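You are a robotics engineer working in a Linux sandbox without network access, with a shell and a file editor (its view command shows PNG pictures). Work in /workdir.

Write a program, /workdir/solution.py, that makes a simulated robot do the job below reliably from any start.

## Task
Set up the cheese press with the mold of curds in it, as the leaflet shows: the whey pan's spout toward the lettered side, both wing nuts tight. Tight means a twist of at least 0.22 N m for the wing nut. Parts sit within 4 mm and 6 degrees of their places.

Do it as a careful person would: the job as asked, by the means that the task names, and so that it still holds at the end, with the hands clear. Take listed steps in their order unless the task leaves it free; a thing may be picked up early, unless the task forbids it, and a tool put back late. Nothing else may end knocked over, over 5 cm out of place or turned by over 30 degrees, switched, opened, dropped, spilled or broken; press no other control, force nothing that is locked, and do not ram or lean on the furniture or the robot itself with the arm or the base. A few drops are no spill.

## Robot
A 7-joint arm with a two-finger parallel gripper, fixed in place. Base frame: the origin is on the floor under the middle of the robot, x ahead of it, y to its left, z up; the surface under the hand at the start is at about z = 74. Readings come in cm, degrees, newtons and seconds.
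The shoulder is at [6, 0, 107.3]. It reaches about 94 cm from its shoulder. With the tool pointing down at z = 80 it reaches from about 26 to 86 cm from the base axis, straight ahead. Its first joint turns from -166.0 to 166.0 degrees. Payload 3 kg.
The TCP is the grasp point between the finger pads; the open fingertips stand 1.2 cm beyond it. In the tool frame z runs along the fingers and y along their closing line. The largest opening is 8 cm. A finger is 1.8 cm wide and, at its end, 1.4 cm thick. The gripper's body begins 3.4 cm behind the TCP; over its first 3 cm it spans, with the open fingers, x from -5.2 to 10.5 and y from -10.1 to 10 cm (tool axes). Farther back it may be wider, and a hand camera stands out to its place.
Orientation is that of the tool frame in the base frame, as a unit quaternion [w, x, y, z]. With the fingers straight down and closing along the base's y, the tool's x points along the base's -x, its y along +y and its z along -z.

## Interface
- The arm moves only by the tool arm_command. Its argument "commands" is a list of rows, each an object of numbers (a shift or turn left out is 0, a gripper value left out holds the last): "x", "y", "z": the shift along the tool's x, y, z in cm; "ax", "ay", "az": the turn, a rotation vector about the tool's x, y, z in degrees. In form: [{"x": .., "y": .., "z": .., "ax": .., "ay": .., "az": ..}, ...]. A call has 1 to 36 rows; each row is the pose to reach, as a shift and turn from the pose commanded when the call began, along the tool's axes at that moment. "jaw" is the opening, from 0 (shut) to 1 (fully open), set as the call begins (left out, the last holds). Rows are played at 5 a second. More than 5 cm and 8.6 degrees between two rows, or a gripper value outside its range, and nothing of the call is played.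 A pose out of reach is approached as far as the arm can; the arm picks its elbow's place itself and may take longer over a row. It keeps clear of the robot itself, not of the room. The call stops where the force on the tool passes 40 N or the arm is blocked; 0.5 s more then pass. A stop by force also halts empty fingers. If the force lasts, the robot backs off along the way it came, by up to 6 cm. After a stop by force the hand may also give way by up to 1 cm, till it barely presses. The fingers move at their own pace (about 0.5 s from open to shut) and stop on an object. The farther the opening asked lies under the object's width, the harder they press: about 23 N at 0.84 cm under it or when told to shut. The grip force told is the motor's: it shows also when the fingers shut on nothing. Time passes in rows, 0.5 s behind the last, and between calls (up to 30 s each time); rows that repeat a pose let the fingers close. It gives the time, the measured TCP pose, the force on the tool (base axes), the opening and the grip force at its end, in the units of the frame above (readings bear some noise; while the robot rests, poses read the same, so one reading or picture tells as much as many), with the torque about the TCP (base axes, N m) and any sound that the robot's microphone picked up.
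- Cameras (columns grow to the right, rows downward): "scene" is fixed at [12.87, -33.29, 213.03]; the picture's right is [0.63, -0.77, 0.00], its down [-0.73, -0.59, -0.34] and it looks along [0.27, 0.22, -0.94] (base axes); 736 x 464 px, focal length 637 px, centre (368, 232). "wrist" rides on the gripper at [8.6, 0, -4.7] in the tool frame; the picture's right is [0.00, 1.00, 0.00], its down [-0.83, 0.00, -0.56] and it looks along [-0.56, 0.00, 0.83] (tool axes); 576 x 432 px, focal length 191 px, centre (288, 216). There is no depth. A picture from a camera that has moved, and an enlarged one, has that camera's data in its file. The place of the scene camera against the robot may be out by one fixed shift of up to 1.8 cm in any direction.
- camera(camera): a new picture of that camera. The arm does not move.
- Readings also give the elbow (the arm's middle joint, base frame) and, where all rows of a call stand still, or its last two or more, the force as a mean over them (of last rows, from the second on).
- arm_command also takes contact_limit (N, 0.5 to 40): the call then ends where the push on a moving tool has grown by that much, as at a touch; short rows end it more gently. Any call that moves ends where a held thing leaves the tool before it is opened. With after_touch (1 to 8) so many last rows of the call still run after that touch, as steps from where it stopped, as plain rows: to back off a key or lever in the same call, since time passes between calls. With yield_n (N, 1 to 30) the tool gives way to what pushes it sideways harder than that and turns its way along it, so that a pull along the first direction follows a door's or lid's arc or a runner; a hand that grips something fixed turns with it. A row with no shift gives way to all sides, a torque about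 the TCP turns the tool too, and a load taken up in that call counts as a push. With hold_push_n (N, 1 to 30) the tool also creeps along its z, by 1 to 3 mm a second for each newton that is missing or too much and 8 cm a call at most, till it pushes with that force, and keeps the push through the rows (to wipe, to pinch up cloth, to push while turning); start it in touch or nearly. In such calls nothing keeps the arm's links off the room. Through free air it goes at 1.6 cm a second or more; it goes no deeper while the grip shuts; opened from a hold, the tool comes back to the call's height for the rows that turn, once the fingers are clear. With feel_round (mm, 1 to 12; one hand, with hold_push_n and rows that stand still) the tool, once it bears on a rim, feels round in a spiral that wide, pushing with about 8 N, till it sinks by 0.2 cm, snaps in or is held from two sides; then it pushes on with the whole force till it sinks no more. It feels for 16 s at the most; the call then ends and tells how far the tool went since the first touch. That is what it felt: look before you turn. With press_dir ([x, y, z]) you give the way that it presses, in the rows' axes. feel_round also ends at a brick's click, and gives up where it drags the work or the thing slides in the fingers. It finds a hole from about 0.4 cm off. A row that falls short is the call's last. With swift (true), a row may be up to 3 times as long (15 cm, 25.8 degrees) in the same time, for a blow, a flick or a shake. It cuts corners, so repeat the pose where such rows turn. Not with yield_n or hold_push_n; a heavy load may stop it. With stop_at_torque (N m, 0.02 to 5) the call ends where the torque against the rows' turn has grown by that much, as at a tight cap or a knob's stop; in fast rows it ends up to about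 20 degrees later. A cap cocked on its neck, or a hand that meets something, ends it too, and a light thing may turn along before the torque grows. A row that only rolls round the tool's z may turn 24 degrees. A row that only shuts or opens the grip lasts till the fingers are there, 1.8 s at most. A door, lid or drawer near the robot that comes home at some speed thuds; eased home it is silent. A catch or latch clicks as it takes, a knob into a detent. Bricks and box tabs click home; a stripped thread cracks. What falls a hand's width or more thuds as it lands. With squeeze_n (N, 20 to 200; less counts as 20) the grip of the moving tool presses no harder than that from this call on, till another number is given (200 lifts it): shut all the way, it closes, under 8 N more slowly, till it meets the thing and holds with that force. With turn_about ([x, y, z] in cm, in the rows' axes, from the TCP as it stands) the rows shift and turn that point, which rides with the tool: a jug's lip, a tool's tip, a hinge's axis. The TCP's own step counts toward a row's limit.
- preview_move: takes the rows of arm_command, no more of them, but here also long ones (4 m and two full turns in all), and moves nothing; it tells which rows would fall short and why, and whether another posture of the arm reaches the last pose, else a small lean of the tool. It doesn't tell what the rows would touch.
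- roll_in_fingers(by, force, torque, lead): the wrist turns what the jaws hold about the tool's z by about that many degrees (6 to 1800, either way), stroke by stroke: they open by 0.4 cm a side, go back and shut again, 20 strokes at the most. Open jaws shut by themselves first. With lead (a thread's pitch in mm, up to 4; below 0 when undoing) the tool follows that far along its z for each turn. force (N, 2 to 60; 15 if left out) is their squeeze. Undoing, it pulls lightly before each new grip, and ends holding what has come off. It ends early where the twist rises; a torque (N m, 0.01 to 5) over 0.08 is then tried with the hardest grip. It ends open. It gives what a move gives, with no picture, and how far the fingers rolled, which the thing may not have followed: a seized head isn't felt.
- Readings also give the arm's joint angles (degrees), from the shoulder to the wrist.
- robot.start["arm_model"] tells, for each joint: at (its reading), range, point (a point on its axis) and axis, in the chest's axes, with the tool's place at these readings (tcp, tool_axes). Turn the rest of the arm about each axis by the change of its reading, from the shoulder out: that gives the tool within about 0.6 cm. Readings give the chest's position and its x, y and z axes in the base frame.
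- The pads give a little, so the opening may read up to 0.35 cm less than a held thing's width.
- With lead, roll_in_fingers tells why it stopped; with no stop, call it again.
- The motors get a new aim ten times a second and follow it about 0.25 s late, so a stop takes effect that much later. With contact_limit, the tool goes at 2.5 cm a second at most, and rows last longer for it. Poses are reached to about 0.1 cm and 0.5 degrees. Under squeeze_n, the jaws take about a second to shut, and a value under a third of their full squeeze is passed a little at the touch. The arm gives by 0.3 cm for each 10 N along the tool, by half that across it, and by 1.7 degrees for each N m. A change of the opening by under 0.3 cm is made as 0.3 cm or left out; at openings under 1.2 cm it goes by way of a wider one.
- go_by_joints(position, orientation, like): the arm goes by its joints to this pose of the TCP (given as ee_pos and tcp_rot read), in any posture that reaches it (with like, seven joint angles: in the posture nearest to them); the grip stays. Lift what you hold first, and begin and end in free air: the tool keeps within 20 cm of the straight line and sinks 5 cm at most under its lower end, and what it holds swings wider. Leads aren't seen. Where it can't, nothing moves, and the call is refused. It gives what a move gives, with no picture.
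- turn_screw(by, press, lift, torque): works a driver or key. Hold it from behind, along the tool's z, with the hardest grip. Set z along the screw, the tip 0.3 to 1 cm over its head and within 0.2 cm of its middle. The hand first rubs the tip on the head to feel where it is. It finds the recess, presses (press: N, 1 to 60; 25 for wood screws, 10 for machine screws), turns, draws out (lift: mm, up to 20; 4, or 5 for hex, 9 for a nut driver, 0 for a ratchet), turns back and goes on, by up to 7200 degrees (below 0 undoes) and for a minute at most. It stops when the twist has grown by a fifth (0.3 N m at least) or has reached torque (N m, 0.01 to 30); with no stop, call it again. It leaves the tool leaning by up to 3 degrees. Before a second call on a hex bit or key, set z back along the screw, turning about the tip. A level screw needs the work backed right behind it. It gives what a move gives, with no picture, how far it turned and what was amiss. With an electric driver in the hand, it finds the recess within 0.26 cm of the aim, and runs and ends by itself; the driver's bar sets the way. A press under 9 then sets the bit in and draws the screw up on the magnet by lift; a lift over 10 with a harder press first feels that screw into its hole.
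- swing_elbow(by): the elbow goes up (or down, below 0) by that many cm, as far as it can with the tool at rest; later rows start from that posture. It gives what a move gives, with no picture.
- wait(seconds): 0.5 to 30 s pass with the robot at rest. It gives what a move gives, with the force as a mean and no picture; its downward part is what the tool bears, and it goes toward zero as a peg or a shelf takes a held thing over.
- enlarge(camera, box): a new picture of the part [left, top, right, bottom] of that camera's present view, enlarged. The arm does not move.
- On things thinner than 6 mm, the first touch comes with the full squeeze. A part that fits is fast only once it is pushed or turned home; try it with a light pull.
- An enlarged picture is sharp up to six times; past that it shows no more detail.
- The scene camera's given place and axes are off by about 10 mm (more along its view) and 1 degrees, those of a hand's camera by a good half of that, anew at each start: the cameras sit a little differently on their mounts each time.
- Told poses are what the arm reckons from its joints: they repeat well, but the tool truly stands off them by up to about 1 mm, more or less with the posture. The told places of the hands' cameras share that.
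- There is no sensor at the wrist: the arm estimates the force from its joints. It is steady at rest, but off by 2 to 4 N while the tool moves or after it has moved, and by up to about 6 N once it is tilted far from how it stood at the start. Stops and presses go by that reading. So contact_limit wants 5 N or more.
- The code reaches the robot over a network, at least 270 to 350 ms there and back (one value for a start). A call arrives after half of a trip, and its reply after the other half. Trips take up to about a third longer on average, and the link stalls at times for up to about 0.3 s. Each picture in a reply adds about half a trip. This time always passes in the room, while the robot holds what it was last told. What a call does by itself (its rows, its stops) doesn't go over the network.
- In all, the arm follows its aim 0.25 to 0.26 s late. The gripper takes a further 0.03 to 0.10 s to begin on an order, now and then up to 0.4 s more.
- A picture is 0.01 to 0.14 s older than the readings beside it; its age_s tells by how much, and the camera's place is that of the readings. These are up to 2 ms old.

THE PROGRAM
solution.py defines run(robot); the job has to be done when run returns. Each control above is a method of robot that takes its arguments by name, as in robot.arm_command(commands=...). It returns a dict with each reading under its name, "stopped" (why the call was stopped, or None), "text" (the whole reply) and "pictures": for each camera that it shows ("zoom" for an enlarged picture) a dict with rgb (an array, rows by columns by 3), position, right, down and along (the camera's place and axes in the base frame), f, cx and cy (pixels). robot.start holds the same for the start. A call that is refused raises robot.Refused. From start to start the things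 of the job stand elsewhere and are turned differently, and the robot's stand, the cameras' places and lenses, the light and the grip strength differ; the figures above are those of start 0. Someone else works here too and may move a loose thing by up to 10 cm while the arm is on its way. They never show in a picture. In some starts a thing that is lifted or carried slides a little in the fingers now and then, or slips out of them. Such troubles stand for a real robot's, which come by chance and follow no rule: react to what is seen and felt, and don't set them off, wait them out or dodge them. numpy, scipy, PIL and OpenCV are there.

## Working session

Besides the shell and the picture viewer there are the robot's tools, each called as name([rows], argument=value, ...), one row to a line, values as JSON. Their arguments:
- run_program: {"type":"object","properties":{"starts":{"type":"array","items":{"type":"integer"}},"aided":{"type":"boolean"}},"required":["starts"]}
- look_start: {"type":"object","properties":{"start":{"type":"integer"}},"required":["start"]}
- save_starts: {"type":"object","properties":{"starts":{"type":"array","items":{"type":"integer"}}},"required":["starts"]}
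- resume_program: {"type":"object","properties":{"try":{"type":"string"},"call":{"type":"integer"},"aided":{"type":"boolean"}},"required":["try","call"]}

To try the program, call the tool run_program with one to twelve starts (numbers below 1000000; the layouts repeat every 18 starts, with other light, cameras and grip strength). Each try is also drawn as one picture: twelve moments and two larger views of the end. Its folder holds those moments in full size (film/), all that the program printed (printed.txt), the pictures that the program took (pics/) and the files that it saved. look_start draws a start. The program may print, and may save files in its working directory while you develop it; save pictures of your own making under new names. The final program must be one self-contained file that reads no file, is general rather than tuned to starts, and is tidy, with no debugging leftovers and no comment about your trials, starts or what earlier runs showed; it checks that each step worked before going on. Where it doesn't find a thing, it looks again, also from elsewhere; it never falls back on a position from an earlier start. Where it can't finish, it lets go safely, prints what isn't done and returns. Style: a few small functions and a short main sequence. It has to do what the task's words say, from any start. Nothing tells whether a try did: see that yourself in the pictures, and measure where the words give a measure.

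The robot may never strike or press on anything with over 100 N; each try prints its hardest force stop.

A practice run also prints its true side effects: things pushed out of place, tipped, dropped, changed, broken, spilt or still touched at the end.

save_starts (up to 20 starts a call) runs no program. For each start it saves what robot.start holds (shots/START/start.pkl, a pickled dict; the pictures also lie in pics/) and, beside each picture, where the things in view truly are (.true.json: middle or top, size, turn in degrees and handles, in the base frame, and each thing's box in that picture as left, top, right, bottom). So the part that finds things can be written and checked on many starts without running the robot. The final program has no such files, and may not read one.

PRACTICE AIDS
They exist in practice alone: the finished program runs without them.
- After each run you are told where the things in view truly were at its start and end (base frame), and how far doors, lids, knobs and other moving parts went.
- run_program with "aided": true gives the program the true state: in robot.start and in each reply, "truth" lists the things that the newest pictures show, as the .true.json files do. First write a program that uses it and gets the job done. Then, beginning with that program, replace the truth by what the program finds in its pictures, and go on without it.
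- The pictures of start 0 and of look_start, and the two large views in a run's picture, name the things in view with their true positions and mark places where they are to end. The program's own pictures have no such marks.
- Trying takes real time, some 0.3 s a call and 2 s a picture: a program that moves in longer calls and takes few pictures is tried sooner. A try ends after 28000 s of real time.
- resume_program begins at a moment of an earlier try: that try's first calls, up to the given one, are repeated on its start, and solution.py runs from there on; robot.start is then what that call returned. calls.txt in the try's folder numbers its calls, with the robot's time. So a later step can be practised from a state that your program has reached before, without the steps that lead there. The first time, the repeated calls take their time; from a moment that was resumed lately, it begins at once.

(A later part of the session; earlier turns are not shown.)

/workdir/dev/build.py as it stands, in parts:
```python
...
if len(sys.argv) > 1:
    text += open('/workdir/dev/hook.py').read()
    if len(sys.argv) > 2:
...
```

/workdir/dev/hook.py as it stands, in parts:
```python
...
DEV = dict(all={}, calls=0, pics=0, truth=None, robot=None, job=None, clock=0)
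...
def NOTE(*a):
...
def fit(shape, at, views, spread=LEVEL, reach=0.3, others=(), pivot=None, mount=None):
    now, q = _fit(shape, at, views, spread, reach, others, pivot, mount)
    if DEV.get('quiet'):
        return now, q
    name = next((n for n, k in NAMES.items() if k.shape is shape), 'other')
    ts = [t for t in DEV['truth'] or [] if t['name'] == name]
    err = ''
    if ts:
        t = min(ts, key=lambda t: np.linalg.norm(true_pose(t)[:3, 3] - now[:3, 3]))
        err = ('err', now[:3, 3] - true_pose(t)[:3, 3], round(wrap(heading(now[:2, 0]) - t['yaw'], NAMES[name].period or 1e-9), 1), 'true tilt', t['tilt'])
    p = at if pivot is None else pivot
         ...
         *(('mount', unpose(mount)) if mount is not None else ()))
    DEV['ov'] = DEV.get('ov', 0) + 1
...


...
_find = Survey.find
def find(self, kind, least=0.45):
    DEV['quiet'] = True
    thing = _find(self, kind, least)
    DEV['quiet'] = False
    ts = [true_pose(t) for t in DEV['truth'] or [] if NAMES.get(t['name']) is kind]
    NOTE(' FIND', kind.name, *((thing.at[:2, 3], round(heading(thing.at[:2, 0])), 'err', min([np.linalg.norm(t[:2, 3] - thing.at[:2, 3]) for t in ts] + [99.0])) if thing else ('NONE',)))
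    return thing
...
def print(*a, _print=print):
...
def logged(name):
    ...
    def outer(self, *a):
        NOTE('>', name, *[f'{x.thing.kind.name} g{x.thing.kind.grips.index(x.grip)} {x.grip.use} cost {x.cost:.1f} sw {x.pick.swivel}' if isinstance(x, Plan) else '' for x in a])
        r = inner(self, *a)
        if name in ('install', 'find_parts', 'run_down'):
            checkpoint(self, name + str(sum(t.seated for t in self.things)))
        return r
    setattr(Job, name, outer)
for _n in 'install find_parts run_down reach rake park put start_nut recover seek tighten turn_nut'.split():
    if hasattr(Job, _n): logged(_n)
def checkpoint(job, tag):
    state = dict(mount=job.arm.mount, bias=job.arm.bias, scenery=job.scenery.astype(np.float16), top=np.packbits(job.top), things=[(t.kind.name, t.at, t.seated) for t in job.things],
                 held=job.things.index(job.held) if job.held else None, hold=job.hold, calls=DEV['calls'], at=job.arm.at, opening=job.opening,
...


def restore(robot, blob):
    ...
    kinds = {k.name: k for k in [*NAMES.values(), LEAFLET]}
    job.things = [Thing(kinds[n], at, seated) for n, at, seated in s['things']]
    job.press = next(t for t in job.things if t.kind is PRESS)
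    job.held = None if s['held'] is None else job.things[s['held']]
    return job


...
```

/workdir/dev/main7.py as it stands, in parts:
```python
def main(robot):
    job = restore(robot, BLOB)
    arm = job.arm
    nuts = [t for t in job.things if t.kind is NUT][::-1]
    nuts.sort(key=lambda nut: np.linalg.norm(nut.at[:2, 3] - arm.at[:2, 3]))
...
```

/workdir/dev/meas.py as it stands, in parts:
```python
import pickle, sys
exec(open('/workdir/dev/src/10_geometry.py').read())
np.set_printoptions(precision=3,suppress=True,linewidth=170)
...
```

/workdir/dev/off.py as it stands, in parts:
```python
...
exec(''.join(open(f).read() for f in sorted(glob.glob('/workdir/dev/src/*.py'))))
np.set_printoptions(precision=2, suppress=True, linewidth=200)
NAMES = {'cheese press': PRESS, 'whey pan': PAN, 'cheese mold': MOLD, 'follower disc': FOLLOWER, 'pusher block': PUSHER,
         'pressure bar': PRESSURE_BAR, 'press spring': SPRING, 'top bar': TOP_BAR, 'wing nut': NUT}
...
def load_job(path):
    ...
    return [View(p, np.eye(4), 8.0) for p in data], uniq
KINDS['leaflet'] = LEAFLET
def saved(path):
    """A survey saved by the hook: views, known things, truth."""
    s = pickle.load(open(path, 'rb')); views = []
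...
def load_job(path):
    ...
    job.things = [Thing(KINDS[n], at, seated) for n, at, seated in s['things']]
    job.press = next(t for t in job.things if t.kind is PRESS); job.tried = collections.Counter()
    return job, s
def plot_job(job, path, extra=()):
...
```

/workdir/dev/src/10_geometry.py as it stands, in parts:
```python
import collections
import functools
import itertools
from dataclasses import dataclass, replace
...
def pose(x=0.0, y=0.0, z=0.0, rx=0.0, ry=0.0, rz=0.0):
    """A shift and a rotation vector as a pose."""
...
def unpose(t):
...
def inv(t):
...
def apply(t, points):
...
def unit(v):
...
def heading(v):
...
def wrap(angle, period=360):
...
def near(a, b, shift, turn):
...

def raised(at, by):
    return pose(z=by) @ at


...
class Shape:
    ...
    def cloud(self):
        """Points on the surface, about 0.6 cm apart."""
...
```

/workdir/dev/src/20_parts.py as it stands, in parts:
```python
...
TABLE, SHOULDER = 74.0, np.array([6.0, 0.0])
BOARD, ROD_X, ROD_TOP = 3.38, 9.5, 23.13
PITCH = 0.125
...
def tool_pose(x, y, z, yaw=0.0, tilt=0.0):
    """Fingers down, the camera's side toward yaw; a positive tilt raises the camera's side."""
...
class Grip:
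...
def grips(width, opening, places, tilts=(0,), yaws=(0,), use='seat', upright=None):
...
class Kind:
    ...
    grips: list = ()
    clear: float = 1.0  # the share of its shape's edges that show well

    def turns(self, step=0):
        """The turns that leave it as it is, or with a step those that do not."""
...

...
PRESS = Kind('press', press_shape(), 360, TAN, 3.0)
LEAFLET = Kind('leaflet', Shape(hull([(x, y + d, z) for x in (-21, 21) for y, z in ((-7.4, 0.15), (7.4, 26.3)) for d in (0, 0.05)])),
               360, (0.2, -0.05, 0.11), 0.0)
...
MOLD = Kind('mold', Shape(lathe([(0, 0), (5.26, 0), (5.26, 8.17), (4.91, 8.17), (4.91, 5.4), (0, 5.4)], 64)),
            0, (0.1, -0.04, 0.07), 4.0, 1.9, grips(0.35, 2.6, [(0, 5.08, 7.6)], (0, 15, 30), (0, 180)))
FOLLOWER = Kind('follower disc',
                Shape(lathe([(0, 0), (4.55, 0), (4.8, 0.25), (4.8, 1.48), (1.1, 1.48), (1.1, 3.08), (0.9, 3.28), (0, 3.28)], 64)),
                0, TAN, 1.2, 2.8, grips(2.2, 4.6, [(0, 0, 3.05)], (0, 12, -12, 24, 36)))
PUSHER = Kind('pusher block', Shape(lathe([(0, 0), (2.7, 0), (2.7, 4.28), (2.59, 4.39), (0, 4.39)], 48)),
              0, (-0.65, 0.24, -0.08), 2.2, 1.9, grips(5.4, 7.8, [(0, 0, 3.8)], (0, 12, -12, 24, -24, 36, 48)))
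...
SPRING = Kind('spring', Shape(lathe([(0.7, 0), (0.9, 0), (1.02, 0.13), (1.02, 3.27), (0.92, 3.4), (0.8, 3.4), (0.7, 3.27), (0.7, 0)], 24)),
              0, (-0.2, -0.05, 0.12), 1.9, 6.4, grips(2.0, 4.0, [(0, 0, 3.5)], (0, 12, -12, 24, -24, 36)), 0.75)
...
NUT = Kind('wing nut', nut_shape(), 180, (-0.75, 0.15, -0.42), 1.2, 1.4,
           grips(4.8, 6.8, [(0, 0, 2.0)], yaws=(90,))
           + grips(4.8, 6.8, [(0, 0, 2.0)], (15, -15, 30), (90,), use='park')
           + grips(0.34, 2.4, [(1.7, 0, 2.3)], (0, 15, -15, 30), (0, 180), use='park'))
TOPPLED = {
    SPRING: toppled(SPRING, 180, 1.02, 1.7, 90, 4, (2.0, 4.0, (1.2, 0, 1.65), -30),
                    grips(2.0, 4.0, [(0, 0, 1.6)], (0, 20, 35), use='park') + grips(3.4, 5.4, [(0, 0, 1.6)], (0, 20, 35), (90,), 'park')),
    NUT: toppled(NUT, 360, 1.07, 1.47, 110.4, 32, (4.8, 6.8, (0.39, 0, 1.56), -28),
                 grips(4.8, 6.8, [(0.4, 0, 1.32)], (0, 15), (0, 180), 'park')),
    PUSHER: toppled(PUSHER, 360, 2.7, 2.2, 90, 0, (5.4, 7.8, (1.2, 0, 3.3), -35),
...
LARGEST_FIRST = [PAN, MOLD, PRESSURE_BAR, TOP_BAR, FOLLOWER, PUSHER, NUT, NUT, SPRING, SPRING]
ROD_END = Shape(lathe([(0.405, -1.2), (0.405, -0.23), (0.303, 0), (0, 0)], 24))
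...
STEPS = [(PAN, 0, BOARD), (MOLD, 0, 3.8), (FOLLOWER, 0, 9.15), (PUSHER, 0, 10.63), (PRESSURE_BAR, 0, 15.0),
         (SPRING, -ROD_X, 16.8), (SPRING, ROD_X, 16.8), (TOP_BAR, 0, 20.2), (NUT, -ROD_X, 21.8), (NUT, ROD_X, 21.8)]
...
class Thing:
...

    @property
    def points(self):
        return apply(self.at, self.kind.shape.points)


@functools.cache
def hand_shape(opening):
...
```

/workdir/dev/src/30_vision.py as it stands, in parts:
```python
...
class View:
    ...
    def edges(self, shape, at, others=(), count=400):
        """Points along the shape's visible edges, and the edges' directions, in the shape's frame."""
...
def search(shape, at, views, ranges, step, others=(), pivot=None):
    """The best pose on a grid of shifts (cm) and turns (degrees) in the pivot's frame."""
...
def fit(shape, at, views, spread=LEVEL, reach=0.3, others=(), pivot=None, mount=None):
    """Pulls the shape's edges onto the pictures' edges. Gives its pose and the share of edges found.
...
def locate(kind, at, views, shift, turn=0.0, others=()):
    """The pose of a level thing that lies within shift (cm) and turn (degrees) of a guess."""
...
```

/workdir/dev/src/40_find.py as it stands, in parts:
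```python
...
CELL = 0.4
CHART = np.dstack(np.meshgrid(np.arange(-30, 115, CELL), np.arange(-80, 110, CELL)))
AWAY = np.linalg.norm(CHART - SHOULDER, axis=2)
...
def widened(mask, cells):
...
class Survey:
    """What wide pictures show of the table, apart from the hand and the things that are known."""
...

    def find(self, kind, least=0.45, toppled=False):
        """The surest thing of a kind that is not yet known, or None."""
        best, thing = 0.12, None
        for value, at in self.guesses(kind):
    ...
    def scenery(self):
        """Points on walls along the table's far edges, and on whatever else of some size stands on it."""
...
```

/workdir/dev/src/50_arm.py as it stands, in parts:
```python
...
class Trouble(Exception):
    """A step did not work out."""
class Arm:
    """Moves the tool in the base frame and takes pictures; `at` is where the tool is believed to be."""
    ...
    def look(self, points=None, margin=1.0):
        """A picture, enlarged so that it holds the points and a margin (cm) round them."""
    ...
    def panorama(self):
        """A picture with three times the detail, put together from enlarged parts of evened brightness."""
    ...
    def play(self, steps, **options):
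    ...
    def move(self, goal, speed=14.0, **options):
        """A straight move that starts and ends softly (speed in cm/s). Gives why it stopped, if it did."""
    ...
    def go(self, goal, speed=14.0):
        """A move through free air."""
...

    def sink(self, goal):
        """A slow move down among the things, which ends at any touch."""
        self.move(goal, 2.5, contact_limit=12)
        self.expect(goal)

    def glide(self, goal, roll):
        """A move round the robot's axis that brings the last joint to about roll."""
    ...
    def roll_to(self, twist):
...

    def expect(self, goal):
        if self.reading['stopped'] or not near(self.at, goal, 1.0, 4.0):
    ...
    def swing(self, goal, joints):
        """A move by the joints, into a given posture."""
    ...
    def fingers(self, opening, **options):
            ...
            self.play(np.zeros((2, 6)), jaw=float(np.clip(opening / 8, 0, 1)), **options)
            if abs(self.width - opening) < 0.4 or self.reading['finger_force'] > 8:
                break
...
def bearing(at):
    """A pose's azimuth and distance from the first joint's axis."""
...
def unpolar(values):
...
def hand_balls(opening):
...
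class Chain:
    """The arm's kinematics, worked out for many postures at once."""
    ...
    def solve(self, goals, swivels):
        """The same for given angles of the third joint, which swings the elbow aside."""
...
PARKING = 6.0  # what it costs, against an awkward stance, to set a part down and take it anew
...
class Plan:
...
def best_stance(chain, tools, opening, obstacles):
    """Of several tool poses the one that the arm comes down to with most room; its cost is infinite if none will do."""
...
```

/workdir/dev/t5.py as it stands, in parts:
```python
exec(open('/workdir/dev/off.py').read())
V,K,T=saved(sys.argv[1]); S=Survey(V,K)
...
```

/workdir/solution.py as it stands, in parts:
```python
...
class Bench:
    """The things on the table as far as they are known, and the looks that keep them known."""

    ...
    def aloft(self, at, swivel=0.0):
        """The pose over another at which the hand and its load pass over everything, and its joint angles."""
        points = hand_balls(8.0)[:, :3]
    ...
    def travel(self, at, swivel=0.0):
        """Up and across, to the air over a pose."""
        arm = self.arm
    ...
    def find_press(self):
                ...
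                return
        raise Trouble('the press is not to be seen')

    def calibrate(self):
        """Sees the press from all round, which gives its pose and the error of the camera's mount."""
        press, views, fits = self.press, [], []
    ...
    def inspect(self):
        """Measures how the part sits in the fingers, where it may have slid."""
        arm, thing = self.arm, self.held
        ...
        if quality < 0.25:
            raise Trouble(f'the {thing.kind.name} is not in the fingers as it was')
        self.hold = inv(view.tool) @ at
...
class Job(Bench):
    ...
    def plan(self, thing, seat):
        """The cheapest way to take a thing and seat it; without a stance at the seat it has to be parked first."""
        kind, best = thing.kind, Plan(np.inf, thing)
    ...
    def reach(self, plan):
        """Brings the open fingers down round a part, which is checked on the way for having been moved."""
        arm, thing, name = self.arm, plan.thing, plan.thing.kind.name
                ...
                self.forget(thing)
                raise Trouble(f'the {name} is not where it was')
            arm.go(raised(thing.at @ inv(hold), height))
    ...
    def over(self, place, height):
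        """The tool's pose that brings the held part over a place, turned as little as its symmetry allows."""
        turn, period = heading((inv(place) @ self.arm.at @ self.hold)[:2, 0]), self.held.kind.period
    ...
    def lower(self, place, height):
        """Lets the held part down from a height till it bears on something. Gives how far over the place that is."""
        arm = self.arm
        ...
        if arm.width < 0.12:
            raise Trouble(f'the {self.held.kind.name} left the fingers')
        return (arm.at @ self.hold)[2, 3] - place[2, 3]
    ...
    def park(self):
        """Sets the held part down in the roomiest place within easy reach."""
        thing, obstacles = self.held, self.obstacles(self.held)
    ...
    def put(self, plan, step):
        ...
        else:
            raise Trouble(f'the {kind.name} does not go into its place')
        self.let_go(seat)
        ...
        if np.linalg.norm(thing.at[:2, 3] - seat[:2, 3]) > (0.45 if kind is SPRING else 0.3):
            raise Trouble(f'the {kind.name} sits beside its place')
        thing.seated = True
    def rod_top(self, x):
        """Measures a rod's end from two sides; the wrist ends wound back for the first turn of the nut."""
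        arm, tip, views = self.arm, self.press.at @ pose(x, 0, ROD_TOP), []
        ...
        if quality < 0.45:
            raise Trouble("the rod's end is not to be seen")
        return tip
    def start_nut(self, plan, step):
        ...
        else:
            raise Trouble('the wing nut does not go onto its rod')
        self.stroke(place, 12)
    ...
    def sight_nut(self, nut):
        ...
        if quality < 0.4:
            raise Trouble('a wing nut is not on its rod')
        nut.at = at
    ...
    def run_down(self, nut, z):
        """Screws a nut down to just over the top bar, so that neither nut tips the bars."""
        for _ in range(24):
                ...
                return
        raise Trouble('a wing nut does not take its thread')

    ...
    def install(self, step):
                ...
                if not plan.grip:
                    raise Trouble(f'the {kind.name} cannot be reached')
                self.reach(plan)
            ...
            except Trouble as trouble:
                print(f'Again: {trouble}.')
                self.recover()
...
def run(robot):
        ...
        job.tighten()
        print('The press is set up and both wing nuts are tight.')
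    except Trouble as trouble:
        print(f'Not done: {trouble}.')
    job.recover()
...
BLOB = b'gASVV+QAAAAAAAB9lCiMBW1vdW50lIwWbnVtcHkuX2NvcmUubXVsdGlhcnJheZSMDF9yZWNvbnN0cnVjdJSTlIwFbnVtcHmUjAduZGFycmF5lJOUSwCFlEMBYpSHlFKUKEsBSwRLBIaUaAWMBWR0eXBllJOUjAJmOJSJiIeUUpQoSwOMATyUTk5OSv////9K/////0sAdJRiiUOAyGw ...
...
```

```bash
cd /workdir; cat > dev/src/60_steps.py <<'EOF'


# ---------------------------------------------------------------- what is where

SAFE = TABLE + 29.0
HELD, SLID = np.array([0.06, 0.04, 0.06, 0.7, 0.7, 0.7]), np.array([0.4, 0.05, 0.4, 1.0, 6.0, 1.5])


class Bench:
    """The things on the table as far as they are known, and the looks that keep them known."""

    def __init__(self, robot):
        self.arm, self.chain = Arm(robot), Chain(robot.start)
        self.things, self.press, self.scenery, self.top = [], None, np.zeros((0, 3)), None
        self.held, self.hold, self.last_seen, self.refuted = None, None, {}, []

    def obstacles(self, without=None, axis=None):
        points = np.vstack([self.scenery] + [apply(t.at, t.kind.shape.cloud) for t in self.things if t is not without])
        if axis is not None:
            points = points[np.linalg.norm(points[:, :2] - axis[:2, 3], axis=1) > 0.7]
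        return cKDTree(points)

    def others(self, thing, shift=np.eye(4)):
        """What may hide a thing; with shift, as it would stand if the press had moved so."""
        if self.held:
            self.held.at = self.arm.at @ self.hold
        return [(t.kind.shape, shift @ t.at if t.seated else t.at) for t in self.things
                if t is not thing and (t is self.held or apart(t.at, thing.at) < 25)]

    def aloft(self, at, swivel=0.0):
        """The pose over another at which the hand and its load pass over everything, and its joint angles."""
        points = hand_balls(8.0)[:, :3]
        if self.held:
            points = np.vstack([points, apply(self.hold, self.held.kind.shape.points)])
        at = raised(at, max(SAFE - apply(at, points)[:, 2].min(), 0))
        outward = unit(at[:2, 3] - SHOULDER) * np.sign(np.hypot(*at[:2, 3]) - 55)
        tools = np.array([pose(*-back * outward) @ at for back in range(0, 20, 2)])
        joints, margin = self.chain.solve(tools, np.full(len(tools), swivel))
        k = np.argmax((margin > 4) & (joints[:, 3] > 38))
        return tools[k], joints[k]

    def rise(self):
        up = self.aloft(self.arm.at)[0]
        if up[2, 3] > self.arm.at[2, 3] + 0.5:
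            self.arm.go(up)

    def travel(self, at, swivel=0.0):
        """Up and across, to the air over a pose."""
        arm = self.arm
        self.rise()
        goal, joints = self.aloft(at, swivel)
        arm.glide(goal, joints[6])
        while abs(arm.joints[2] - swivel) > 10:
            before = arm.joints[2]
            arm.swing(goal, self.chain.solve(goal[None], [before + np.clip(swivel - before, -30, 30)])[0][0])
            if abs(arm.joints[2] - swivel) > abs(before - swivel) - 5:
                break

    def lookout(self, azimuth, radius=38, height=48, twist=0):
        self.travel(unpolar([azimuth, radius, TABLE + height, twist, 0, 0]))
        return self.arm.panorama()

    def find_press(self):
        for azimuth in 30, 0, 60:
            self.press = Survey([self.lookout(azimuth)], []).find(PRESS, 0.3)
            if self.press and self.calibrate():
                self.things.append(self.press)
                return
        raise Trouble('the press is not to be seen')

    def calibrate(self):
        """Sees the press from all round, which gives its pose and the error of the camera's mount."""
        press, views, fits = self.press, [], []
        for turn, tilt, height in (-90, 20, 34), (-90, 0, 31), (0, 0, 32), (0, 25, 34), (45, 0, 41), (90, 0, 31), (90, 20, 34), (170, 0, 32):
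            self.travel(tool_pose(*press.at[:2, 3], TABLE + height, bearing(press.at)[0] + 180 + turn, tilt))
            views.append(self.arm.look(press.points, 2.0))
        at, mount = search(PRESS.shape, press.at, views, [2, 2, 0, 0, 0, 5], 0.4), self.arm.mount.copy()
        for reach in 1.2, 0.5:
            at = fit(PRESS.shape, at, views, [2, 2, 0, 0, 0, 5], reach, mount=mount)[0]
        for turn in 0, 180:
            start = search(PRESS.shape, at @ pose(rz=turn), views, [0.2, 0.6, 0, 0, 0, 0], 0.1)
            fits.append(fit(PRESS.shape, start, views, [1, 1, 0, 0, 0, 3], 0.4, mount=mount) + (mount.copy(),))
        press.at, quality, mount = max(fits, key=lambda f: f[1])
        if quality > 0.5:
            self.arm.mount = mount
        return quality > 0.5

    def find_parts(self):
        survey = Survey([self.lookout(bearing(self.press.at)[0] + aside) for aside in (32, 0, -32)], self.things)
        found = [survey.find(LEAFLET, 0.3)] + [survey.find(kind) for kind in LARGEST_FIRST]
        self.things += [thing for thing in found if thing]
        self.scenery, self.top = survey.scenery(), survey.top
        for kind in dict.fromkeys(LARGEST_FIRST):
            self.loose(kind)

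    def loose(self, kind):
        """The parts of a kind that are not yet seated, once those that are missing have been looked for."""
        for _ in range(LARGEST_FIRST.count(kind) - sum(t.kind.name == kind.name for t in self.things)):
            self.seek(kind)
        return [t for t in self.things if t.kind.name == kind.name and not t.seated]

    def seek(self, kind):
        """Looks for a part, first where it was seen last, then all over the table."""
        (azimuth, radius), (ahead, over_press) = bearing(self.last_seen.get(kind.name, self.press.at)), bearing(self.press.at)
        for lookout in ((azimuth, np.clip(radius - 6, 38, 66), 38), (ahead + 32,), (ahead - 32,),
                        (ahead, over_press), (ahead, over_press, 44, 90), (ahead, over_press, 44, -90), (ahead, over_press, 44, 170)):
            survey = Survey([self.lookout(*lookout)], self.things)
            while thing := survey.find(kind, toppled=kind.name in self.last_seen):
                if sum(t.kind is thing.kind and apart(t.at, thing.at) < 1 for t in self.refuted) < 2:
                    self.things.append(thing)
                    return

    def forget(self, thing, why):
        self.things.remove(thing)
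        self.last_seen[thing.kind.name] = thing.at
        return Trouble(f'the {thing.kind.name} {why}')

    def sight(self, thing, shift, turn, least=0.5):
        """Looks at a resting thing anew; it has to be about where it was."""
        view = self.arm.look(thing.points, shift + 0.5)
        at, quality = locate(thing.kind, thing.at, [view], shift, turn, self.others(thing))
        if quality < least:
            self.refuted.append(thing)
            raise self.forget(thing, 'is not where it was')
        thing.at = at

    def fit_press(self, at):
        view, others = self.arm.look(apply(at, PRESS.shape.points)), self.others(self.press, at @ inv(self.press.at))
        if len(view.edges(PRESS.shape, at, others)[0]) < 80:
            return at, 0.0
        return fit(PRESS.shape, at, [view], [0.1, 0.1, 0, 0, 0, 0.4], 0.25, others)

    def check_press(self):
        """Follows the press, and what is on it, if it has been nudged or moved. Gives whether it was seen."""
        press = self.press
        at, quality = self.fit_press(press.at)
        if 0 < quality < 0.65:
            load = [(self.held.kind.shape, self.held.at)] if self.held else []
            moved = self.fit_press(locate(PRESS, press.at, [self.arm.look()], 11, 25, load)[0])
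            at, quality = max((at, quality), moved, key=lambda f: f[1])
        if quality > 0.5:
            shift = at @ inv(press.at)
            for thing in [press] + [t for t in self.things if t.seated]:
                thing.at = shift @ thing.at
        return quality > 0.5

    def inspect(self):
        """Measures how the part sits in the fingers, where it may have slid."""
        arm, thing = self.arm, self.held
        shape, others = thing.kind.shape, self.others(thing)
        view = arm.look(thing.points)
        at, quality = fit(shape, thing.at, [view], HELD, 0.3, others, view.tool)
        slid = search(shape, thing.at, [view], [0.9, 0, 0.9, 0, 14, 0], 0.15, others, view.tool)
        slid, better = fit(shape, slid, [view], SLID, 0.3, others, view.tool)
        if better > quality + 0.06:
            at, quality = slid, better
        if quality < 0.25 or not arm.holds:
            raise Trouble(f'the {thing.kind.name} is not in the fingers as it was')
        self.hold = inv(view.tool) @ at


# ---------------------------------------------------------------- taking and placing

NUDGES = [(0, 0), (0, 0), (1, 0), (-1, 0), (0, 1), (0, -1)]
RAKE = 7.5


class Handling(Bench):
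    def __init__(self, robot):
        super().__init__(robot)
        self.tried, self.opening = collections.Counter(), 8.0

    def seat(self, step):
        kind, x, z = step
        seat = self.press.at @ pose(x, 0, z)
        if kind in (FOLLOWER, PUSHER):
            seat[:2, 3] = next(t for t in self.things if t.kind is (MOLD if kind is FOLLOWER else FOLLOWER)).at[:2, 3]
        return pose(*seat[:3, 3], rz=bearing(seat)[0] + 70) if kind is NUT else seat

    def stance(self, kind, grip, at, obstacles):
        return best_stance(self.chain, [at @ pose(rz=turn) @ grip.at for turn in kind.turns()], grip.opening, obstacles)

    def plan(self, thing, seat=None):
        """The cheapest way to take a thing and seat it; without a stance at the seat it has to be parked first."""
        kind, best = thing.kind, Plan(np.inf, thing)
        around, around_seat = self.obstacles(thing), self.obstacles(thing, seat)
        for cost, grip in sorted(((g.cost + self.tried[g], g) for g in kind.grips), key=lambda pair: pair[0]):
            if cost >= best.cost:
                break
            pick, put = self.stance(kind, grip, thing.at, around), None
            if grip.use == 'rake' and around.query(apply(raking(pick.at) @ thing.at, kind.shape.cloud))[0].min() < 1:
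                continue
            if grip.use == 'seat' and seat is not None and cost + pick.cost < best.cost:
                put = self.stance(kind, grip, seat, around_seat)
                put = put if put.cost < PARKING else None
            best = min(best, Plan(cost + pick.cost + (put.cost if put else PARKING), thing, grip, pick, put), key=lambda p: p.cost)
        return best

    def choose(self, step):
        """The plan for a step's part or, if that cannot be reached, for moving its nearest neighbour away."""
        loose = self.loose(step[0])
        if not loose:
            raise Trouble(f'the {step[0].name} is not to be seen')
        plan = min((self.plan(thing, self.seat(step)) for thing in loose), key=lambda p: p.cost)
        neighbours = [t for t in self.things if t.kind.grips and not t.seated and 0 < apart(t.at, plan.thing.at) < 22]
        for neighbour in sorted(neighbours, key=lambda t: apart(t.at, plan.thing.at)):
            plan = plan if plan.grip else self.plan(neighbour)
        if not plan.grip:
            raise self.forget(loose[0], 'cannot be reached')
        return plan

    def reach(self, plan):
        """Brings the open fingers down round a part, which is checked on the way for having been moved."""
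        arm, thing = self.arm, plan.thing
        hold, self.opening = inv(plan.pick.at) @ thing.at, plan.grip.opening
        self.travel(plan.pick.at, plan.pick.swivel)
        arm.fingers(self.opening)
        self.sight(thing, 1.5, 12, 0.4)
        self.tried[plan.grip] += 1
        arm.sink(raised(thing.at @ inv(hold), 6))
        self.sight(thing, 0.5, 4, 0.55)
        arm.sink(raised(thing.at @ inv(hold), 2.5))
        arm.sink(thing.at @ inv(hold), 8)

    def rake(self, plan):
        """Draws a bar that lies too far out to be gripped nearer, with a finger behind it."""
        arm, begin = self.arm, self.arm.at
        arm.move(raking(begin) @ begin, 2.5, contact_limit=7)
        plan.thing.at = pose(*(arm.at - begin)[:2, 3] * 0.9) @ plan.thing.at
        self.tried[plan.grip] -= 1
        arm.go(raking(begin, -0.7) @ arm.at, 4)

    def lift(self, plan):
        arm, thing, grip = self.arm, plan.thing, plan.grip
        arm.fingers(0, squeeze_n=thing.kind.squeeze)
        if abs(arm.width - grip.width) > min(0.45, grip.width / 2):
            raise self.forget(thing, 'is not between the fingers')
        self.held, self.hold = thing, inv(arm.at) @ thing.at
        self.tried[grip] -= 1
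        arm.go(raised(arm.at, 3), 6)
        self.inspect()
        if grip.use == 'stand':
            thing.kind, self.hold = next(kind for kind in TOPPLED if TOPPLED[kind] is thing.kind), self.hold @ grip.upright

    def over(self, place, height):
        """The tool's pose that brings the held part over a place, turned as little as its symmetry allows."""
        turn, period = heading((inv(place) @ self.arm.at @ self.hold)[:2, 0]), self.held.kind.period
        return raised(place, height) @ pose(rz=turn - wrap(turn, period) if period else turn) @ inv(self.hold)

    def lower(self, place, height, depth=0.3):
        """Lets the held part down from a height till it bears on something. Gives how far over the place that is."""
        arm = self.arm
        arm.sink(self.over(place, height))
        arm.move(self.over(place, -depth), 2.0, contact_limit=7)
        if not arm.holds:
            raise Trouble(f'the {self.held.kind.name} left the fingers')
        return (arm.at @ self.hold)[2, 3] - place[2, 3]

    def let_go(self, place):
        arm, thing = self.arm, self.held
        thing.at = place @ pose(rz=heading((inv(place) @ arm.at @ self.hold)[:2, 0]))
        arm.fingers(self.opening)
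        self.held = None

    def park(self):
        """Sets the held part down in the roomiest place within easy reach."""
        thing, obstacles = self.held, self.obstacles(self.held)
        outline = thing.kind.shape.cloud[::len(thing.kind.shape.cloud) // 60 + 1]
        inland = ~widened(~self.top, (np.abs(outline[:, :2]).max() + 5) / CELL) & (AWAY > 42) & (AWAY < 68)
        places = [pose(*xy, TABLE, rz=turn) for xy in CHART[::8, ::8][inland[::8, ::8]] for turn in thing.kind.turns(45)]
        rooms = [obstacles.query(apply(at, outline) * [1, 1, 0] + [0, 0, TABLE + 1])[0].min() for at in places]
        grip = Grip(inv(self.hold), 0, self.opening)
        choices = [(places[k], self.stance(thing.kind, grip, places[k], obstacles)) for k in np.argsort(rooms)[:-25:-1] if rooms[k] > 1]
        choices = [(place, stance) for place, stance in choices if stance.cost < np.inf]
        if not choices:
            raise Trouble(f'there is no room to set the {thing.kind.name} down')
        place, stance = min(choices, key=lambda choice: choice[1].cost)
        self.travel(stance.at, stance.swivel)
        self.lower(place, 2.5, 0.0)
        self.let_go(place)

    def carry(self, plan):
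        """Brings the held part over the press and sees where that stands, from aside if the part hides it."""
        self.travel(plan.put.at, plan.put.swivel)
        self.inspect()
        above, seen = self.arm.at, self.check_press()
        for aside in sorted((above @ pose(y=y) for y in (12, -12)), key=lambda at: abs(bearing(at)[1] - 50)):
            if not seen:
                self.arm.go(aside)
                seen = self.check_press()
                self.arm.go(above)
        if not seen:
            raise Trouble('the press is not to be seen')

    def put(self, step):
        arm, thing, kind = self.arm, self.held, self.held.kind
        for nudge in NUDGES:
            arm.sink(self.over(self.seat(step), kind.entry + 1.5))
            self.check_press()
            self.inspect()
            rest = self.lower(pose(*0.2 * arm.at[:2, :2] @ nudge) @ self.seat(step), kind.entry + 0.5)
            NOTE('seat', kind.name, rest)
            if rest < 0.3:
                break
            arm.go(raised(arm.at, kind.entry + 1 - rest), 4)
        else:
            raise Trouble(f'the {kind.name} does not go into its place')
        self.let_go(self.seat(step))
        arm.go(raised(arm.at, 5), 8)
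        self.check_press()
        self.sight(thing, 0.5, 4, 0.45)
        off = unpose(inv(self.seat(step)) @ thing.at)
        if np.linalg.norm(off[:2]) > (0.45 if kind is SPRING else 0.3) or abs(wrap(off[5], kind.period or 1)) > 4:
            raise Trouble(f'the {kind.name} sits beside its place')
        thing.seated = True

    def recover(self, step=None):
        """Frees the hand. A part that has left it over its seat is first looked for there."""
        arm, thing = self.arm, self.held
        if thing:
            arm.fingers(0)
            if arm.holds:
                self.park()
            else:
                thing.at, self.held = arm.at @ self.hold, None
                if step and thing.kind is step[0] and apart(thing.at, self.seat(step)) < 3:
                    thing.at = raised(thing.at, self.seat(step)[2, 3] - thing.at[2, 3])
                else:
                    self.forget(thing, 'has slipped out')
        arm.fingers(self.opening)
        self.rise()


def raking(tool, by=RAKE):
    return pose(*-by * unit(tool[:2, 2]))


# ---------------------------------------------------------------- the job

TIGHT = 0.28   # N m: the twist asked for, with a margin for the error of its reading
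FORK = 3.0     # the opening at which the fingers' edges drive a nut's wings
WOUND = 9.0    # the force (N) between the fingers by which that twist shows
SLACK = 29.0   # how far the fork turns before it meets the wings


class Job(Handling):
    def rod_top(self, x):
        """Measures a rod's end from two sides; the wrist ends wound back for the first turn of the nut."""
        arm, tip, views = self.arm, self.press.at @ pose(x, 0, ROD_TOP), []
        for twist in -20, 160:
            arm.roll_to(twist)
            views.append(arm.look(apply(tip, [(0, 0, 0), (0, 0, -1)]), 0.8))
        tip, quality = fit(ROD_END, search(ROD_END, tip, views, [0.4, 0.4, 0, 0, 0, 0], 0.1), views, [0.3, 0.3, 0.2, 0, 0, 0], 0.15)
        if quality < 0.45:
            raise Trouble("the rod's end is not to be seen")
        return tip

    def start_nut(self, step):
        """Sets the held nut on its rod's end, into which it sinks a little, and gives it its first turn."""
        arm, nut = self.arm, self.held
        for nudge in NUDGES:
            arm.sink(self.over(self.seat(step), ROD_TOP - step[2] + 2.0))
            tip = self.rod_top(step[1])
            self.inspect()
            place = pose(*tip[:2, 3], tip[2, 3] - 0.6, rz=heading((arm.at @ self.hold)[:2, 0]))
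            rest = self.lower(pose(*0.15 * arm.at[:2, :2] @ nudge) @ place, 1.0)
            NOTE('seat', nut.kind.name, rest)
            if rest < 0.25:
                break
            arm.go(raised(arm.at, 1.5), 4)
        else:
            raise Trouble('the wing nut does not go onto its rod')
        arm.screw(arm.twist + 60, 12)
        self.let_go(place)
        self.sight_nut(nut)
        nut.seated = True

    def sight_nut(self, nut):
        view = self.arm.look(nut.points)
        at = search(NUT.shape, nut.at, [view], [0.4, 0.4, 0, 0, 0, 90], 0.1)
        at, quality = fit(NUT.shape, at, [view], [0.1, 0.1, 0.1, 0, 0, 5], 0.2)
        if quality < 0.4:
            raise Trouble('a wing nut is not on its rod')
        nut.at = at

    def straddle(self, nut):
        """Brings the open fingers round a nut on its rod, with the wrist wound back."""
        arm, azimuth = self.arm, bearing(nut.at)[0]
        if not near(pose(*arm.at[:3, 3]), pose(*nut.at[:3, 3]), 3, 1):
            self.travel(tool_pose(*nut.at[:3, 3], azimuth + 270))
            arm.fingers(self.opening)
            self.check_press()
            self.sight_nut(nut)
            arm.sink(tool_pose(*nut.at[:3, 3] + [0, 0, 2], azimuth + 270))
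        self.sight_nut(nut)
        twist = (heading(nut.at[:2, 0]) - azimuth - 10) % 180 - 15
        arm.roll_to(twist)
        arm.go(tool_pose(*nut.at[:3, 3] + [0, 0, 2], azimuth + 180 + twist), 4)

    def turn_nut(self, nut, pace):
        """Gives a nut up to half a turn, with the fingers as a fork. Gives whether it is tight."""
        arm = self.arm
        self.straddle(nut)
        arm.fingers(FORK)
        arm.screw(SLACK - 5, 12)
        if arm.screw(arm.twist + 60, pace):
            for _ in range(10):
                if arm.reading['finger_force'] < WOUND:
                    arm.play([(0, 0, 0, 0, 0, 1.5)] * 2)
        wound = arm.reading['moment'][2]
        NOTE('wound', arm.reading['finger_force'], arm.width)
        arm.fingers(self.opening)
        NOTE('twist', wound - arm.reading['moment'][2], nut.at[2, 3])
        return wound - arm.reading['moment'][2] > TIGHT

    def run_down(self, nut, z):
        """Screws a nut down to just over the top bar, so that neither nut tips the bars."""
        for _ in range(24):
            if nut.at[2, 3] < TABLE + z + 0.24 or self.turn_nut(nut, 12):
                return True
        nut.seated = False
        raise Trouble('a wing nut does not take its thread')

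    def tighten(self):
        """Tightens the nuts in turn, till each one is still tight after the other."""
        nuts, tight = sorted((t for t in self.things if t.kind is NUT), key=lambda nut: nut.at[2, 3], reverse=True), []
        for nut in nuts * 10:
            tight.append(self.turn_nut(nut, 3))
            if tight[-3:] == [True] * 3:
                return True
        return False

    def install(self, step):
        """Takes a step of the leaflet one move further. Gives whether it is done."""
        kind = step[0]
        thing = next((t for t in self.things if t.kind is kind and t.seated and apart(t.at, self.seat(step)) < 3), None)
        if not thing:
            plan = self.choose(step)
            self.reach(plan)
            if plan.grip.use == 'rake':
                self.rake(plan)
                return False
            self.lift(plan)
            if not plan.put:
                self.park()
                return False
            self.carry(plan)
            (self.start_nut if kind is NUT else self.put)(step)
            thing = plan.thing
        return kind is not NUT or self.run_down(thing, step[2])

    def insist(self, action, failure, *step):
        """Repeats an action till it is done, and frees the hand in between."""
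        for attempt in range(10):
            try:
                if attempt:
                    self.recover(*step)
                if action(*step):
                    return
            except Trouble as trouble:
                print(f'Again: {trouble}.')
        raise Trouble(failure)

    def withdraw(self):
        """Leaves the hand empty and clear. A part that finds no better place is set down right where it is."""
        arm = self.arm
        with contextlib.suppress(Trouble):
            self.recover()
        if self.held:
            arm.move(raised(arm.at, TABLE - self.held.points[:, 2].min()), 2.5, contact_limit=7)
            self.let_go(arm.at @ self.hold)
        with contextlib.suppress(Trouble):
            self.travel(unpolar([bearing(arm.at)[0], 40, TABLE + 45, 0, 0, 0]))


def run(robot):
    job = Job(robot)
    try:
        job.find_press()
        job.find_parts()
        for step in STEPS:
            job.insist(job.install, f'the {step[0].name} is not in its place', step)
        job.insist(job.tighten, 'the wing nuts are not tight')
        print('The press is set up and both wing nuts are tight.')
    except Trouble as trouble:
        print(f'Not done: {trouble}.')
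    job.withdraw()
EOF
python3 - <<'EOF'
import re
p='/workdir/dev/src/10_geometry.py'; s=open(p).read()
s=s.replace("import collections\n","import collections\nimport contextlib\n")
s=s.replace('''def raised(at, by):''','''def apart(a, b):
    return np.linalg.norm(a[:2, 3] - b[:2, 3])


def raised(at, by):''')
open(p,'w').write(s)
p='/workdir/dev/src/20_parts.py'; s=open(p).read()
s=s.replace('''    clear: float = 1.0  # the share of its shape's edges that show well
''','''    clear: float = 1.0  # the share of its shape's edges that show well
    squeeze: int = 200
''')
s=s.replace('''(0, 180), use='park'))
TOPPLED''','''(0, 180), use='park'), squeeze=20)
TOPPLED''')
open(p,'w').write(s)
p='/workdir/dev/src/50_arm.py'; s=open(p).read()
s=s.replace('''    def sink(self, goal):
        """A slow move down among the things, which ends at any touch."""
        self.move(goal, 2.5, contact_limit=12)
''','''    def sink(self, goal, touch=12):
        """A slow move down among the things, which ends at any touch."""
        self.move(goal, 2.5, contact_limit=touch)
''')
s=s.replace('''    @property
    def joints(self):''','''    @property
    def holds(self):
        return self.width > 0.12

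    @property
    def joints(self):''')
s=s.replace('''    def expect(self, goal):''','''    def screw(self, angle, pace):
        """Rolls on along a nut's thread, by pace degrees a row. Gives whether the twist ended that early."""
        rows = int(angle / pace) + 1
        for part in np.array_split(np.full(rows, angle / rows), rows // 35 + 1):
            turns = np.cumsum([*part, 0])
            if self.play([(0, 0, PITCH * turn / 360, 0, 0, turn) for turn in turns], stop_at_torque=0.3):
                return True
        return False

    def expect(self, goal):''')
open(p,'w').write(s)
EOF
python3 dev/build.py
```

```text
1370 lines
```

```bash
cd /workdir; python3 - <<'EOF'
p='/workdir/dev/src/60_steps.py'; s=open(p).read()
old=s[s.index("        arm, thing = self.arm, self.held\n        if thing:\n            arm.fingers(0)"):s.index("def raking")]
new='''        arm, thing = self.arm, self.held
        if thing:
            arm.fingers(0)
            thing.at = arm.at @ self.hold
            if arm.holds:
                self.park()
            elif step and thing.kind is step[0] and apart(thing.at, self.seat(step)) < 3:
                self.let_go(self.seat(step))
            else:
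                self.held = None
                self.forget(thing, 'has slipped out')
        arm.fingers(self.opening)
        self.rise()


'''
s=s.replace(old,new)
s=s.replace('''            arm.move(raised(arm.at, TABLE - self.held.points[:, 2].min()), 2.5, contact_limit=7)
''','''            lowest = apply(arm.at @ self.hold, self.held.kind.shape.points)[:, 2].min()
            arm.move(raised(arm.at, TABLE - lowest), 2.5, contact_limit=7)
''')
old=s[s.index("    def tighten(self):"):s.index("    def install(self")]
new='''    def tighten(self):
        """Tightens the nuts in turn, till each one is still tight after the other."""
        nuts, tight = sorted((t for t in self.things if t.kind is NUT), key=lambda nut: -nut.at[2, 3]), []
        for nut in nuts * 10:
            if not near(self.untwisted, self.press.at, 4, 18):
                raise Trouble('the press turns along with the nuts')
            tight.append(self.turn_nut(nut, 3))
            if tight[-3:] == [True] * 3:
                return True
        return False

'''
s=s.replace(old,new)
s=s.replace('''        self.sight_nut(nut)
        nut.seated = True
''','''        self.sight_nut(nut)
        nut.seated, self.untwisted = True, self.press.at
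''')
s=s.replace('''class Job(Handling):
''','''class Job(Handling):
    untwisted = None  # the press's pose before the nuts began to twist it

''')
open(p,'w').write(s)

p='/workdir/dev/hook.py'; s=open(p).read()
s=s.replace('''def find(self, kind, least=0.45):
    DEV['quiet'] = True
    thing = _find(self, kind, least)''','''def find(self, kind, least=0.45, toppled=False):
    DEV['quiet'] = True
    thing = _find(self, kind, least, toppled)''')
s=s.replace("NOTE(' FIND', kind.name, *(","NOTE(' FIND', kind.name, 'LYING' if thing and thing.kind is not kind else '', *(")
s=s.replace("name = next((n for n, k in NAMES.items() if k.shape is shape), 'other')",
            "name = next((n for n, k in NAMES.items() if k.shape is shape or (k in TOPPLED and TOPPLED[k].shape is shape)), 'other')")
s=s.replace('''        if name in ('install', 'find_parts', 'run_down'):
''','''        if name in ('find_parts', 'put', 'start_nut', 'run_down'):
''')
s=s.replace("'install find_parts run_down reach rake park put start_nut recover seek tighten turn_nut'","'find_parts run_down reach rake park put start_nut recover seek tighten turn_nut withdraw'")
s=s.replace("""if isinstance(x, Plan) else '' for x in a])""","""if isinstance(x, Plan) else x.name if isinstance(x, Kind) else '' for x in a])""")
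s=s.replace("things=[(t.kind.name, t.at, t.seated) for t in job.things]","things=[(t.kind.name + '*' * (t.kind in TOPPLED.values()), t.at, t.seated) for t in job.things]")
s=s.replace("""    job.things = [Thing(kinds[n], at, seated) for n, at, seated in s['things']]
""","""    kinds.update({k.name + '*': k for k in TOPPLED.values()})
    job.things = [Thing(kinds[n], at, seated) for n, at, seated in s['things']]
""")
s=s.replace("""    job.held = None if s['held']""","""    job.untwisted = job.press.at
    job.held = None if s['held']""")
s+='''

def carry_on(job, steps=STEPS, tighten=True):
    try:
        for step in steps:
            job.insist(job.install, f'the {step[0].name} is not in its place', step)
        if tighten:
            job.insist(job.tighten, 'the wing nuts are not tight')
        print('DONE')
    except Trouble as trouble:
        print(f'Not done: {trouble}.')
    job.withdraw()
'''
open(p,'w').write(s)
open('/workdir/dev/main8.py','w').write('''def main(robot):
    job = restore(robot, BLOB)
    carry_on(job)
''')
p='/workdir/dev/off.py'; s=open(p).read()
s=s.replace("job.tried = collections.Counter()\n","job.tried = collections.Counter(); job.last_seen = {}; job.refuted = []\n")
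s=s.replace("KINDS['leaflet'] = LEAFLET\n","KINDS['leaflet'] = LEAFLET\nKINDS.update({k.name + '*': k for k in TOPPLED.values()})\n")
s=s.replace("np.set_printoptions","def NOTE(*a): pass\nnp.set_printoptions",1)
open(p,'w').write(s)
EOF
grep checkpoint runs/022_start29/log.txt
cat > dev/t6.py <<'EOF'
import sys, time; sys.path.insert(0, '/workdir/dev')
from off import *
for run in sys.argv[1:]:
    job, s = load_job(f'/workdir/runs/{run}/cp_find_parts0.pkl')
    print(run)
    for step in STEPS:
        t = time.time()
        if not any(x.kind is step[0] and not x.seated for x in job.things):
            job.things.append(Thing(step[0], job.seat(step), True)); print('  missing', step[0].name); continue
        job.seek = lambda kind: None
        for k in range(4):
            try: plan = job.choose(step)
            except Trouble as e: print('  ', e); break
            print('  ', plan.thing.kind.name, plan.grip.use, plan.thing.kind.grips.index(plan.grip), round(plan.cost, 1), 'r', round(bearing(plan.thing.at)[1]), 'put' if plan.put else '', round(time.time() - t, 1))
            if plan.put: break
            if plan.grip.use == 'rake': plan.thing.at = raking(plan.pick.at, 6.5) @ plan.thing.at
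            else: plan.thing.at = pose(*SHOULDER, TABLE, rz=bearing(job.press.at)[0] + 55) @ pose(55, rz=90)
        plan.thing.at, plan.thing.seated = job.seat(step), True
EOF
python3 dev/t6.py 022_start34
```

```text
== checkpoint find_parts0 call 55 clock 70.9 real 146
== checkpoint install1 call 101 clock 162.3 real 221
== checkpoint install2 call 145 clock 223.8 real 281
== checkpoint install3 call 168 clock 261.3 real 312
== checkpoint install4 call 193 clock 301.5 real 342
== checkpoint install5 call 218 clock 348.6 real 383
== checkpoint install6 call 241 clock 383.2 real 413
== checkpoint install7 call 265 clock 420.6 real 446
== checkpoint install8 call 289 clock 462.8 real 484
== checkpoint install9 call 315 clock 506.7 real 523
== checkpoint run_down9 call 357 clock 598.4 real 642
== checkpoint install10 call 385 clock 643.5 real 689
== checkpoint run_down10 call 433 clock 741.9 real 816
022_start34
   whey pan seat 24 1.3 r 53 put 0.7
   mold seat 0 0.0 r 51 put 0.2
   follower disc seat 0 0.0 r 62 put 0.1
   pusher block seat 0 0.0 r 64 put 0.1
   top bar seat 0 6.1 r 74  0.9
   pressure bar rake 28 9.7 r 85  1.3
   pressure bar seat 0 0.4 r 78 put 1.4
   spring seat 0 0.0 r 57 put 0.5
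   spring seat 1 0.4 r 69 put 0.4
   top bar seat 0 0.2 r 55 put 0.1
   wing nut seat 0 0.2 r 65 put 0.1
   wing nut seat 0 0.3 r 66 put 0.0
```

```bash
cd /workdir; python3 dev/build.py dev/main8.py runs/022_start29/cp_install8.pkl
```

```text
1556 lines
```

resume_program(try="022_start29", call=289, aided=true)

```text
start 29: the program ran to its end; ended at 1387 s after 438 calls; force stops 0; side effects: none; picture: runs/024_start29/film.png
truly, at the start (base frame, cm): cheese press middle [45.1, 50.7, 85.5], turned -144.0 degrees; whey pan middle [18.3, 58.5, 75.0], turned -101.0 degrees; cheese mold middle [52.6, 31.4, 78.1], turned -147.0 degrees; follower disc middle [60.8, 9.2, 75.6], turned -36.0 degrees; pusher block middle [8.8, 71.7, 76.2], turned 66.0 degrees; pressure bar middle [21.3, 78.8, 74.9], turned -48.0 degrees; press spring middle [66.6, 23.9, 75.7], turned 178.0 degrees; press spring middle [63.1, 42.5, 75.7], turned 119.0 degrees; top bar middle [34.4, 75.4, 74.8], turned -49.0 degrees; wing nut middle [33.5, 64.7, 75.2], turned 8.0 degrees; wing nut middle [68.4, 46.5, 75.2], turned 140.0 degrees
truly, at the end (base frame, cm): cheese press middle [45.1, 50.6, 85.5], turned -145.0 degrees; whey pan middle [44.1, 52.3, 78.4], turned -145.0 degrees; cheese mold middle [45.0, 50.8, 81.8], turned -115.0 degrees; follower disc middle [45.0, 50.8, 84.8], turned -1.0 degrees; pusher block middle [45.0, 50.7, 86.7], turned 26.0 degrees; pressure bar middle [45.0, 50.8, 89.8], turned 35.0 degrees; press spring middle [37.2, 45.4, 92.4], turned -147.0 degrees; top bar middle [45.1, 50.8, 94.9], turned 35.0 degrees; wing nut middle [52.8, 56.2, 96.9], turned 66.0 degrees; wing nut middle [37.2, 45.5, 96.9], turned 108.0 degrees
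DONE
```

```bash
cd /workdir; grep '!!\|^>\|^seat\|^wound\|^twist\|checkpoint\|cheese press q' runs/024_start29/log.txt | cut -c1-150 | paste -sd' ' | sed 's/> turn_nut/\n> turn_nut/g' | cut -c1-330
```

```text
> reach wing nut g0 seat cost 0.1 sw 0  fit p6 cheese press q 0.94 at [44.72 51.02 74.  ] tilt 0.0 moved [-0.01  0.01  0.    0.    0.    0.  ] err [-0.23  0.12  0.  ] 0.0 true tilt 0 > start_nut  seat wing nut 0.05 == checkpoint start_nut9 call 30 clock 524.4 real 53 > run_down   
> turn_nut   wound 0.7 2.91 twist -0.07 96.4 
> turn_nut   wound 0.2 2.94 twist 0.02 96.38 
> turn_nut   wound 0.5 3.01 twist 0.03 96.34 
> turn_nut   wound 0.9 2.94 twist 0.01 96.29 
> turn_nut   wound 0.5 2.98 twist 0.03 96.21 
> turn_nut   wound 0.3 2.94 twist 0.0 96.15 
> turn_nut   wound 0.1 2.91 twist 0.03 96.07 
> turn_nut   wound 0.3 2.98 twist 0.02 96.02 == checkpoint run_down9 call 86 clock 647.4 real 168 > reach wing nut g0 seat cost 0.4 sw 25  fit p23 cheese press q 0.89 at [44.72 51.09 74.  ] tilt 0.0 moved [-0.03 -0.06  0.    0.    0.   -0.04] err [-0.24  0.19  0.  ] -0.0 true tilt 0 > start_nut  seat wing nut 0.03 == checkpoint 
> turn_nut   wound 0.4 2.91 twist -0.04 96.41 
> turn_nut   wound 0.5 2.94 twist 0.02 96.4 
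> turn_nut   wound 0.9 2.94 twist 0.03 96.34 
> turn_nut   wound 0.5 2.88 twist 0.01 96.27 
> turn_nut   wound 0.3 2.94 twist 0.02 96.2 
> turn_nut   wound 0.1 3.01 twist 0.01 96.15 
> turn_nut   wound 0.9 3.04 twist 0.04 96.08 
> turn_nut   wound 1.0 2.98 twist 0.02 96.04 == checkpoint run_down10 call 171 clock 826.3 real 343 > tighten 
> turn_nut   wound 0.7 2.88 twist 0.02 95.95 
> turn_nut    fit p37 cheese press q 0.81 at [44.71 51.02 74.  ] tilt 0.0 moved [ 0.04  0.05  0.    0.    0.   -0.12] err [-0.24  0.12  0.  ] -0.2 true tilt 0 wound 0.2 2.98 twist 0.04 95.97 
> turn_nut    fit p40 cheese press q 0.82 at [44.66 51.   74.  ] tilt 0.0 moved [ 0.06 -0.02  0.    0.    0.    0.12] err [-0.29  0.1   0.  ] -0.0 true tilt 0 wound 0.4 2.91 twist 0.02 95.95 
> turn_nut    fit p43 cheese press q 0.81 at [44.7  51.01 74.  ] tilt 0.0 moved [-0.04  0.02  0.    0.    0.   -0.1 ] err [-0.25  0.11  0.  ] -0.1 true tilt 0 wound 1.0 2.91 twist 0.02 95.89 
> turn_nut    fit p46 cheese press q 0.86 at [44.68 51.01 74.  ] tilt 0.0 moved [ 0.02 -0.01  0.    0.    0.    0.07] err [-0.28  0.11  0.  ] -0.1 true tilt 0 wound 0.4 3.04 twist 0.02 95.91 
> turn_nut    fit p49 cheese press q 0.79 at [44.72 51.03 74.  ] tilt 0.0 moved [-0.04  0.01  0.    0.    0.   -0.08] err [-0.24  0.12  0.  ] -0.1 true tilt 0 wound 0.0 2.98 twist 0.06 95.89 
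> turn_nut    fit p52 cheese press q 0.84 at [44.68 51.   74.  ] tilt 0.0 moved [ 0.05 -0.    0.    0.    0.    0.1 ] err [-0.28  0.1   0.  ] -0.0 true tilt 0 wound 0.3 2.88 twist 0.02 95.84 
> turn_nut    fit p55 cheese press q 0.81 at [44.71 50.99 74.  ] tilt 0.0 moved [-0.02  0.02  0.    0.    0.   -0.1 ] err [-0.24  0.09  0.  ] -0.2 true tilt 0 wound 0.2 2.88 twist 0.03 95.83 
> turn_nut    fit p58 cheese press q 0.81 at [44.68 50.98 74.  ] tilt 0.0 moved [ 0.03 -0.    0.    0.    0.    0.09] err [-0.27  0.08  0.  ] -0.1 true tilt 0 wound 1.7 2.94 twist 0.07 95.77 
> turn_nut    fit p61 cheese press q 0.8 at [44.69 51.02 74.  ] tilt 0.0 moved [-0.03 -0.03  0.    0.    0.   -0.08] err [-0.26  0.12  0.  ] -0.1 true tilt 0 wound 1.6 2.98 twist 0.09 95.78 
> turn_nut    fit p64 cheese press q 0.82 at [44.67 50.99 74.  ] tilt 0.0 moved [0.04 0.01 0.   0.   0.   0.06] err [-0.28  0.09  0.  ] -0.1 true tilt 0 wound 2.7 3.17 twist 0.14 95.71 
> turn_nut    fit p67 cheese press q 0.8 at [44.71 50.99 74.  ] tilt 0.0 moved [-0.03  0.02  0.    0.    0.   -0.06] err [-0.24  0.09  0.  ] -0.1 true tilt 0 wound 2.3 3.04 twist 0.14 95.77 
> turn_nut    fit p70 cheese press q 0.81 at [44.69 50.99 74.  ] tilt 0.0 moved [ 0.02 -0.01  0.    0.    0.    0.06] err [-0.26  0.09  0.  ] -0.1 true tilt 0 wound 11.2 3.01 twist 1.86 95.69 
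> turn_nut    fit p73 cheese press q 0.77 at [44.71 50.99 74.  ] tilt 0.0 moved [-0.02  0.02  0.    0.    0.   -0.43] err [-0.24  0.08  0.  ] 0.5 true tilt 0 wound 9.3 3.14 twist 1.93 95.78 
> turn_nut    fit p76 cheese press q 0.84 at [44.68 50.95 74.  ] tilt 0.0 moved [ 0.05  0.01  0.    0.    0.   -0.15] err [-0.28  0.05  0.  ] 0.3 true tilt 0 wound 10.3 3.17 twist 1.93 95.67 !! 1379.8 DONE | truth [] > withdraw > recover
```

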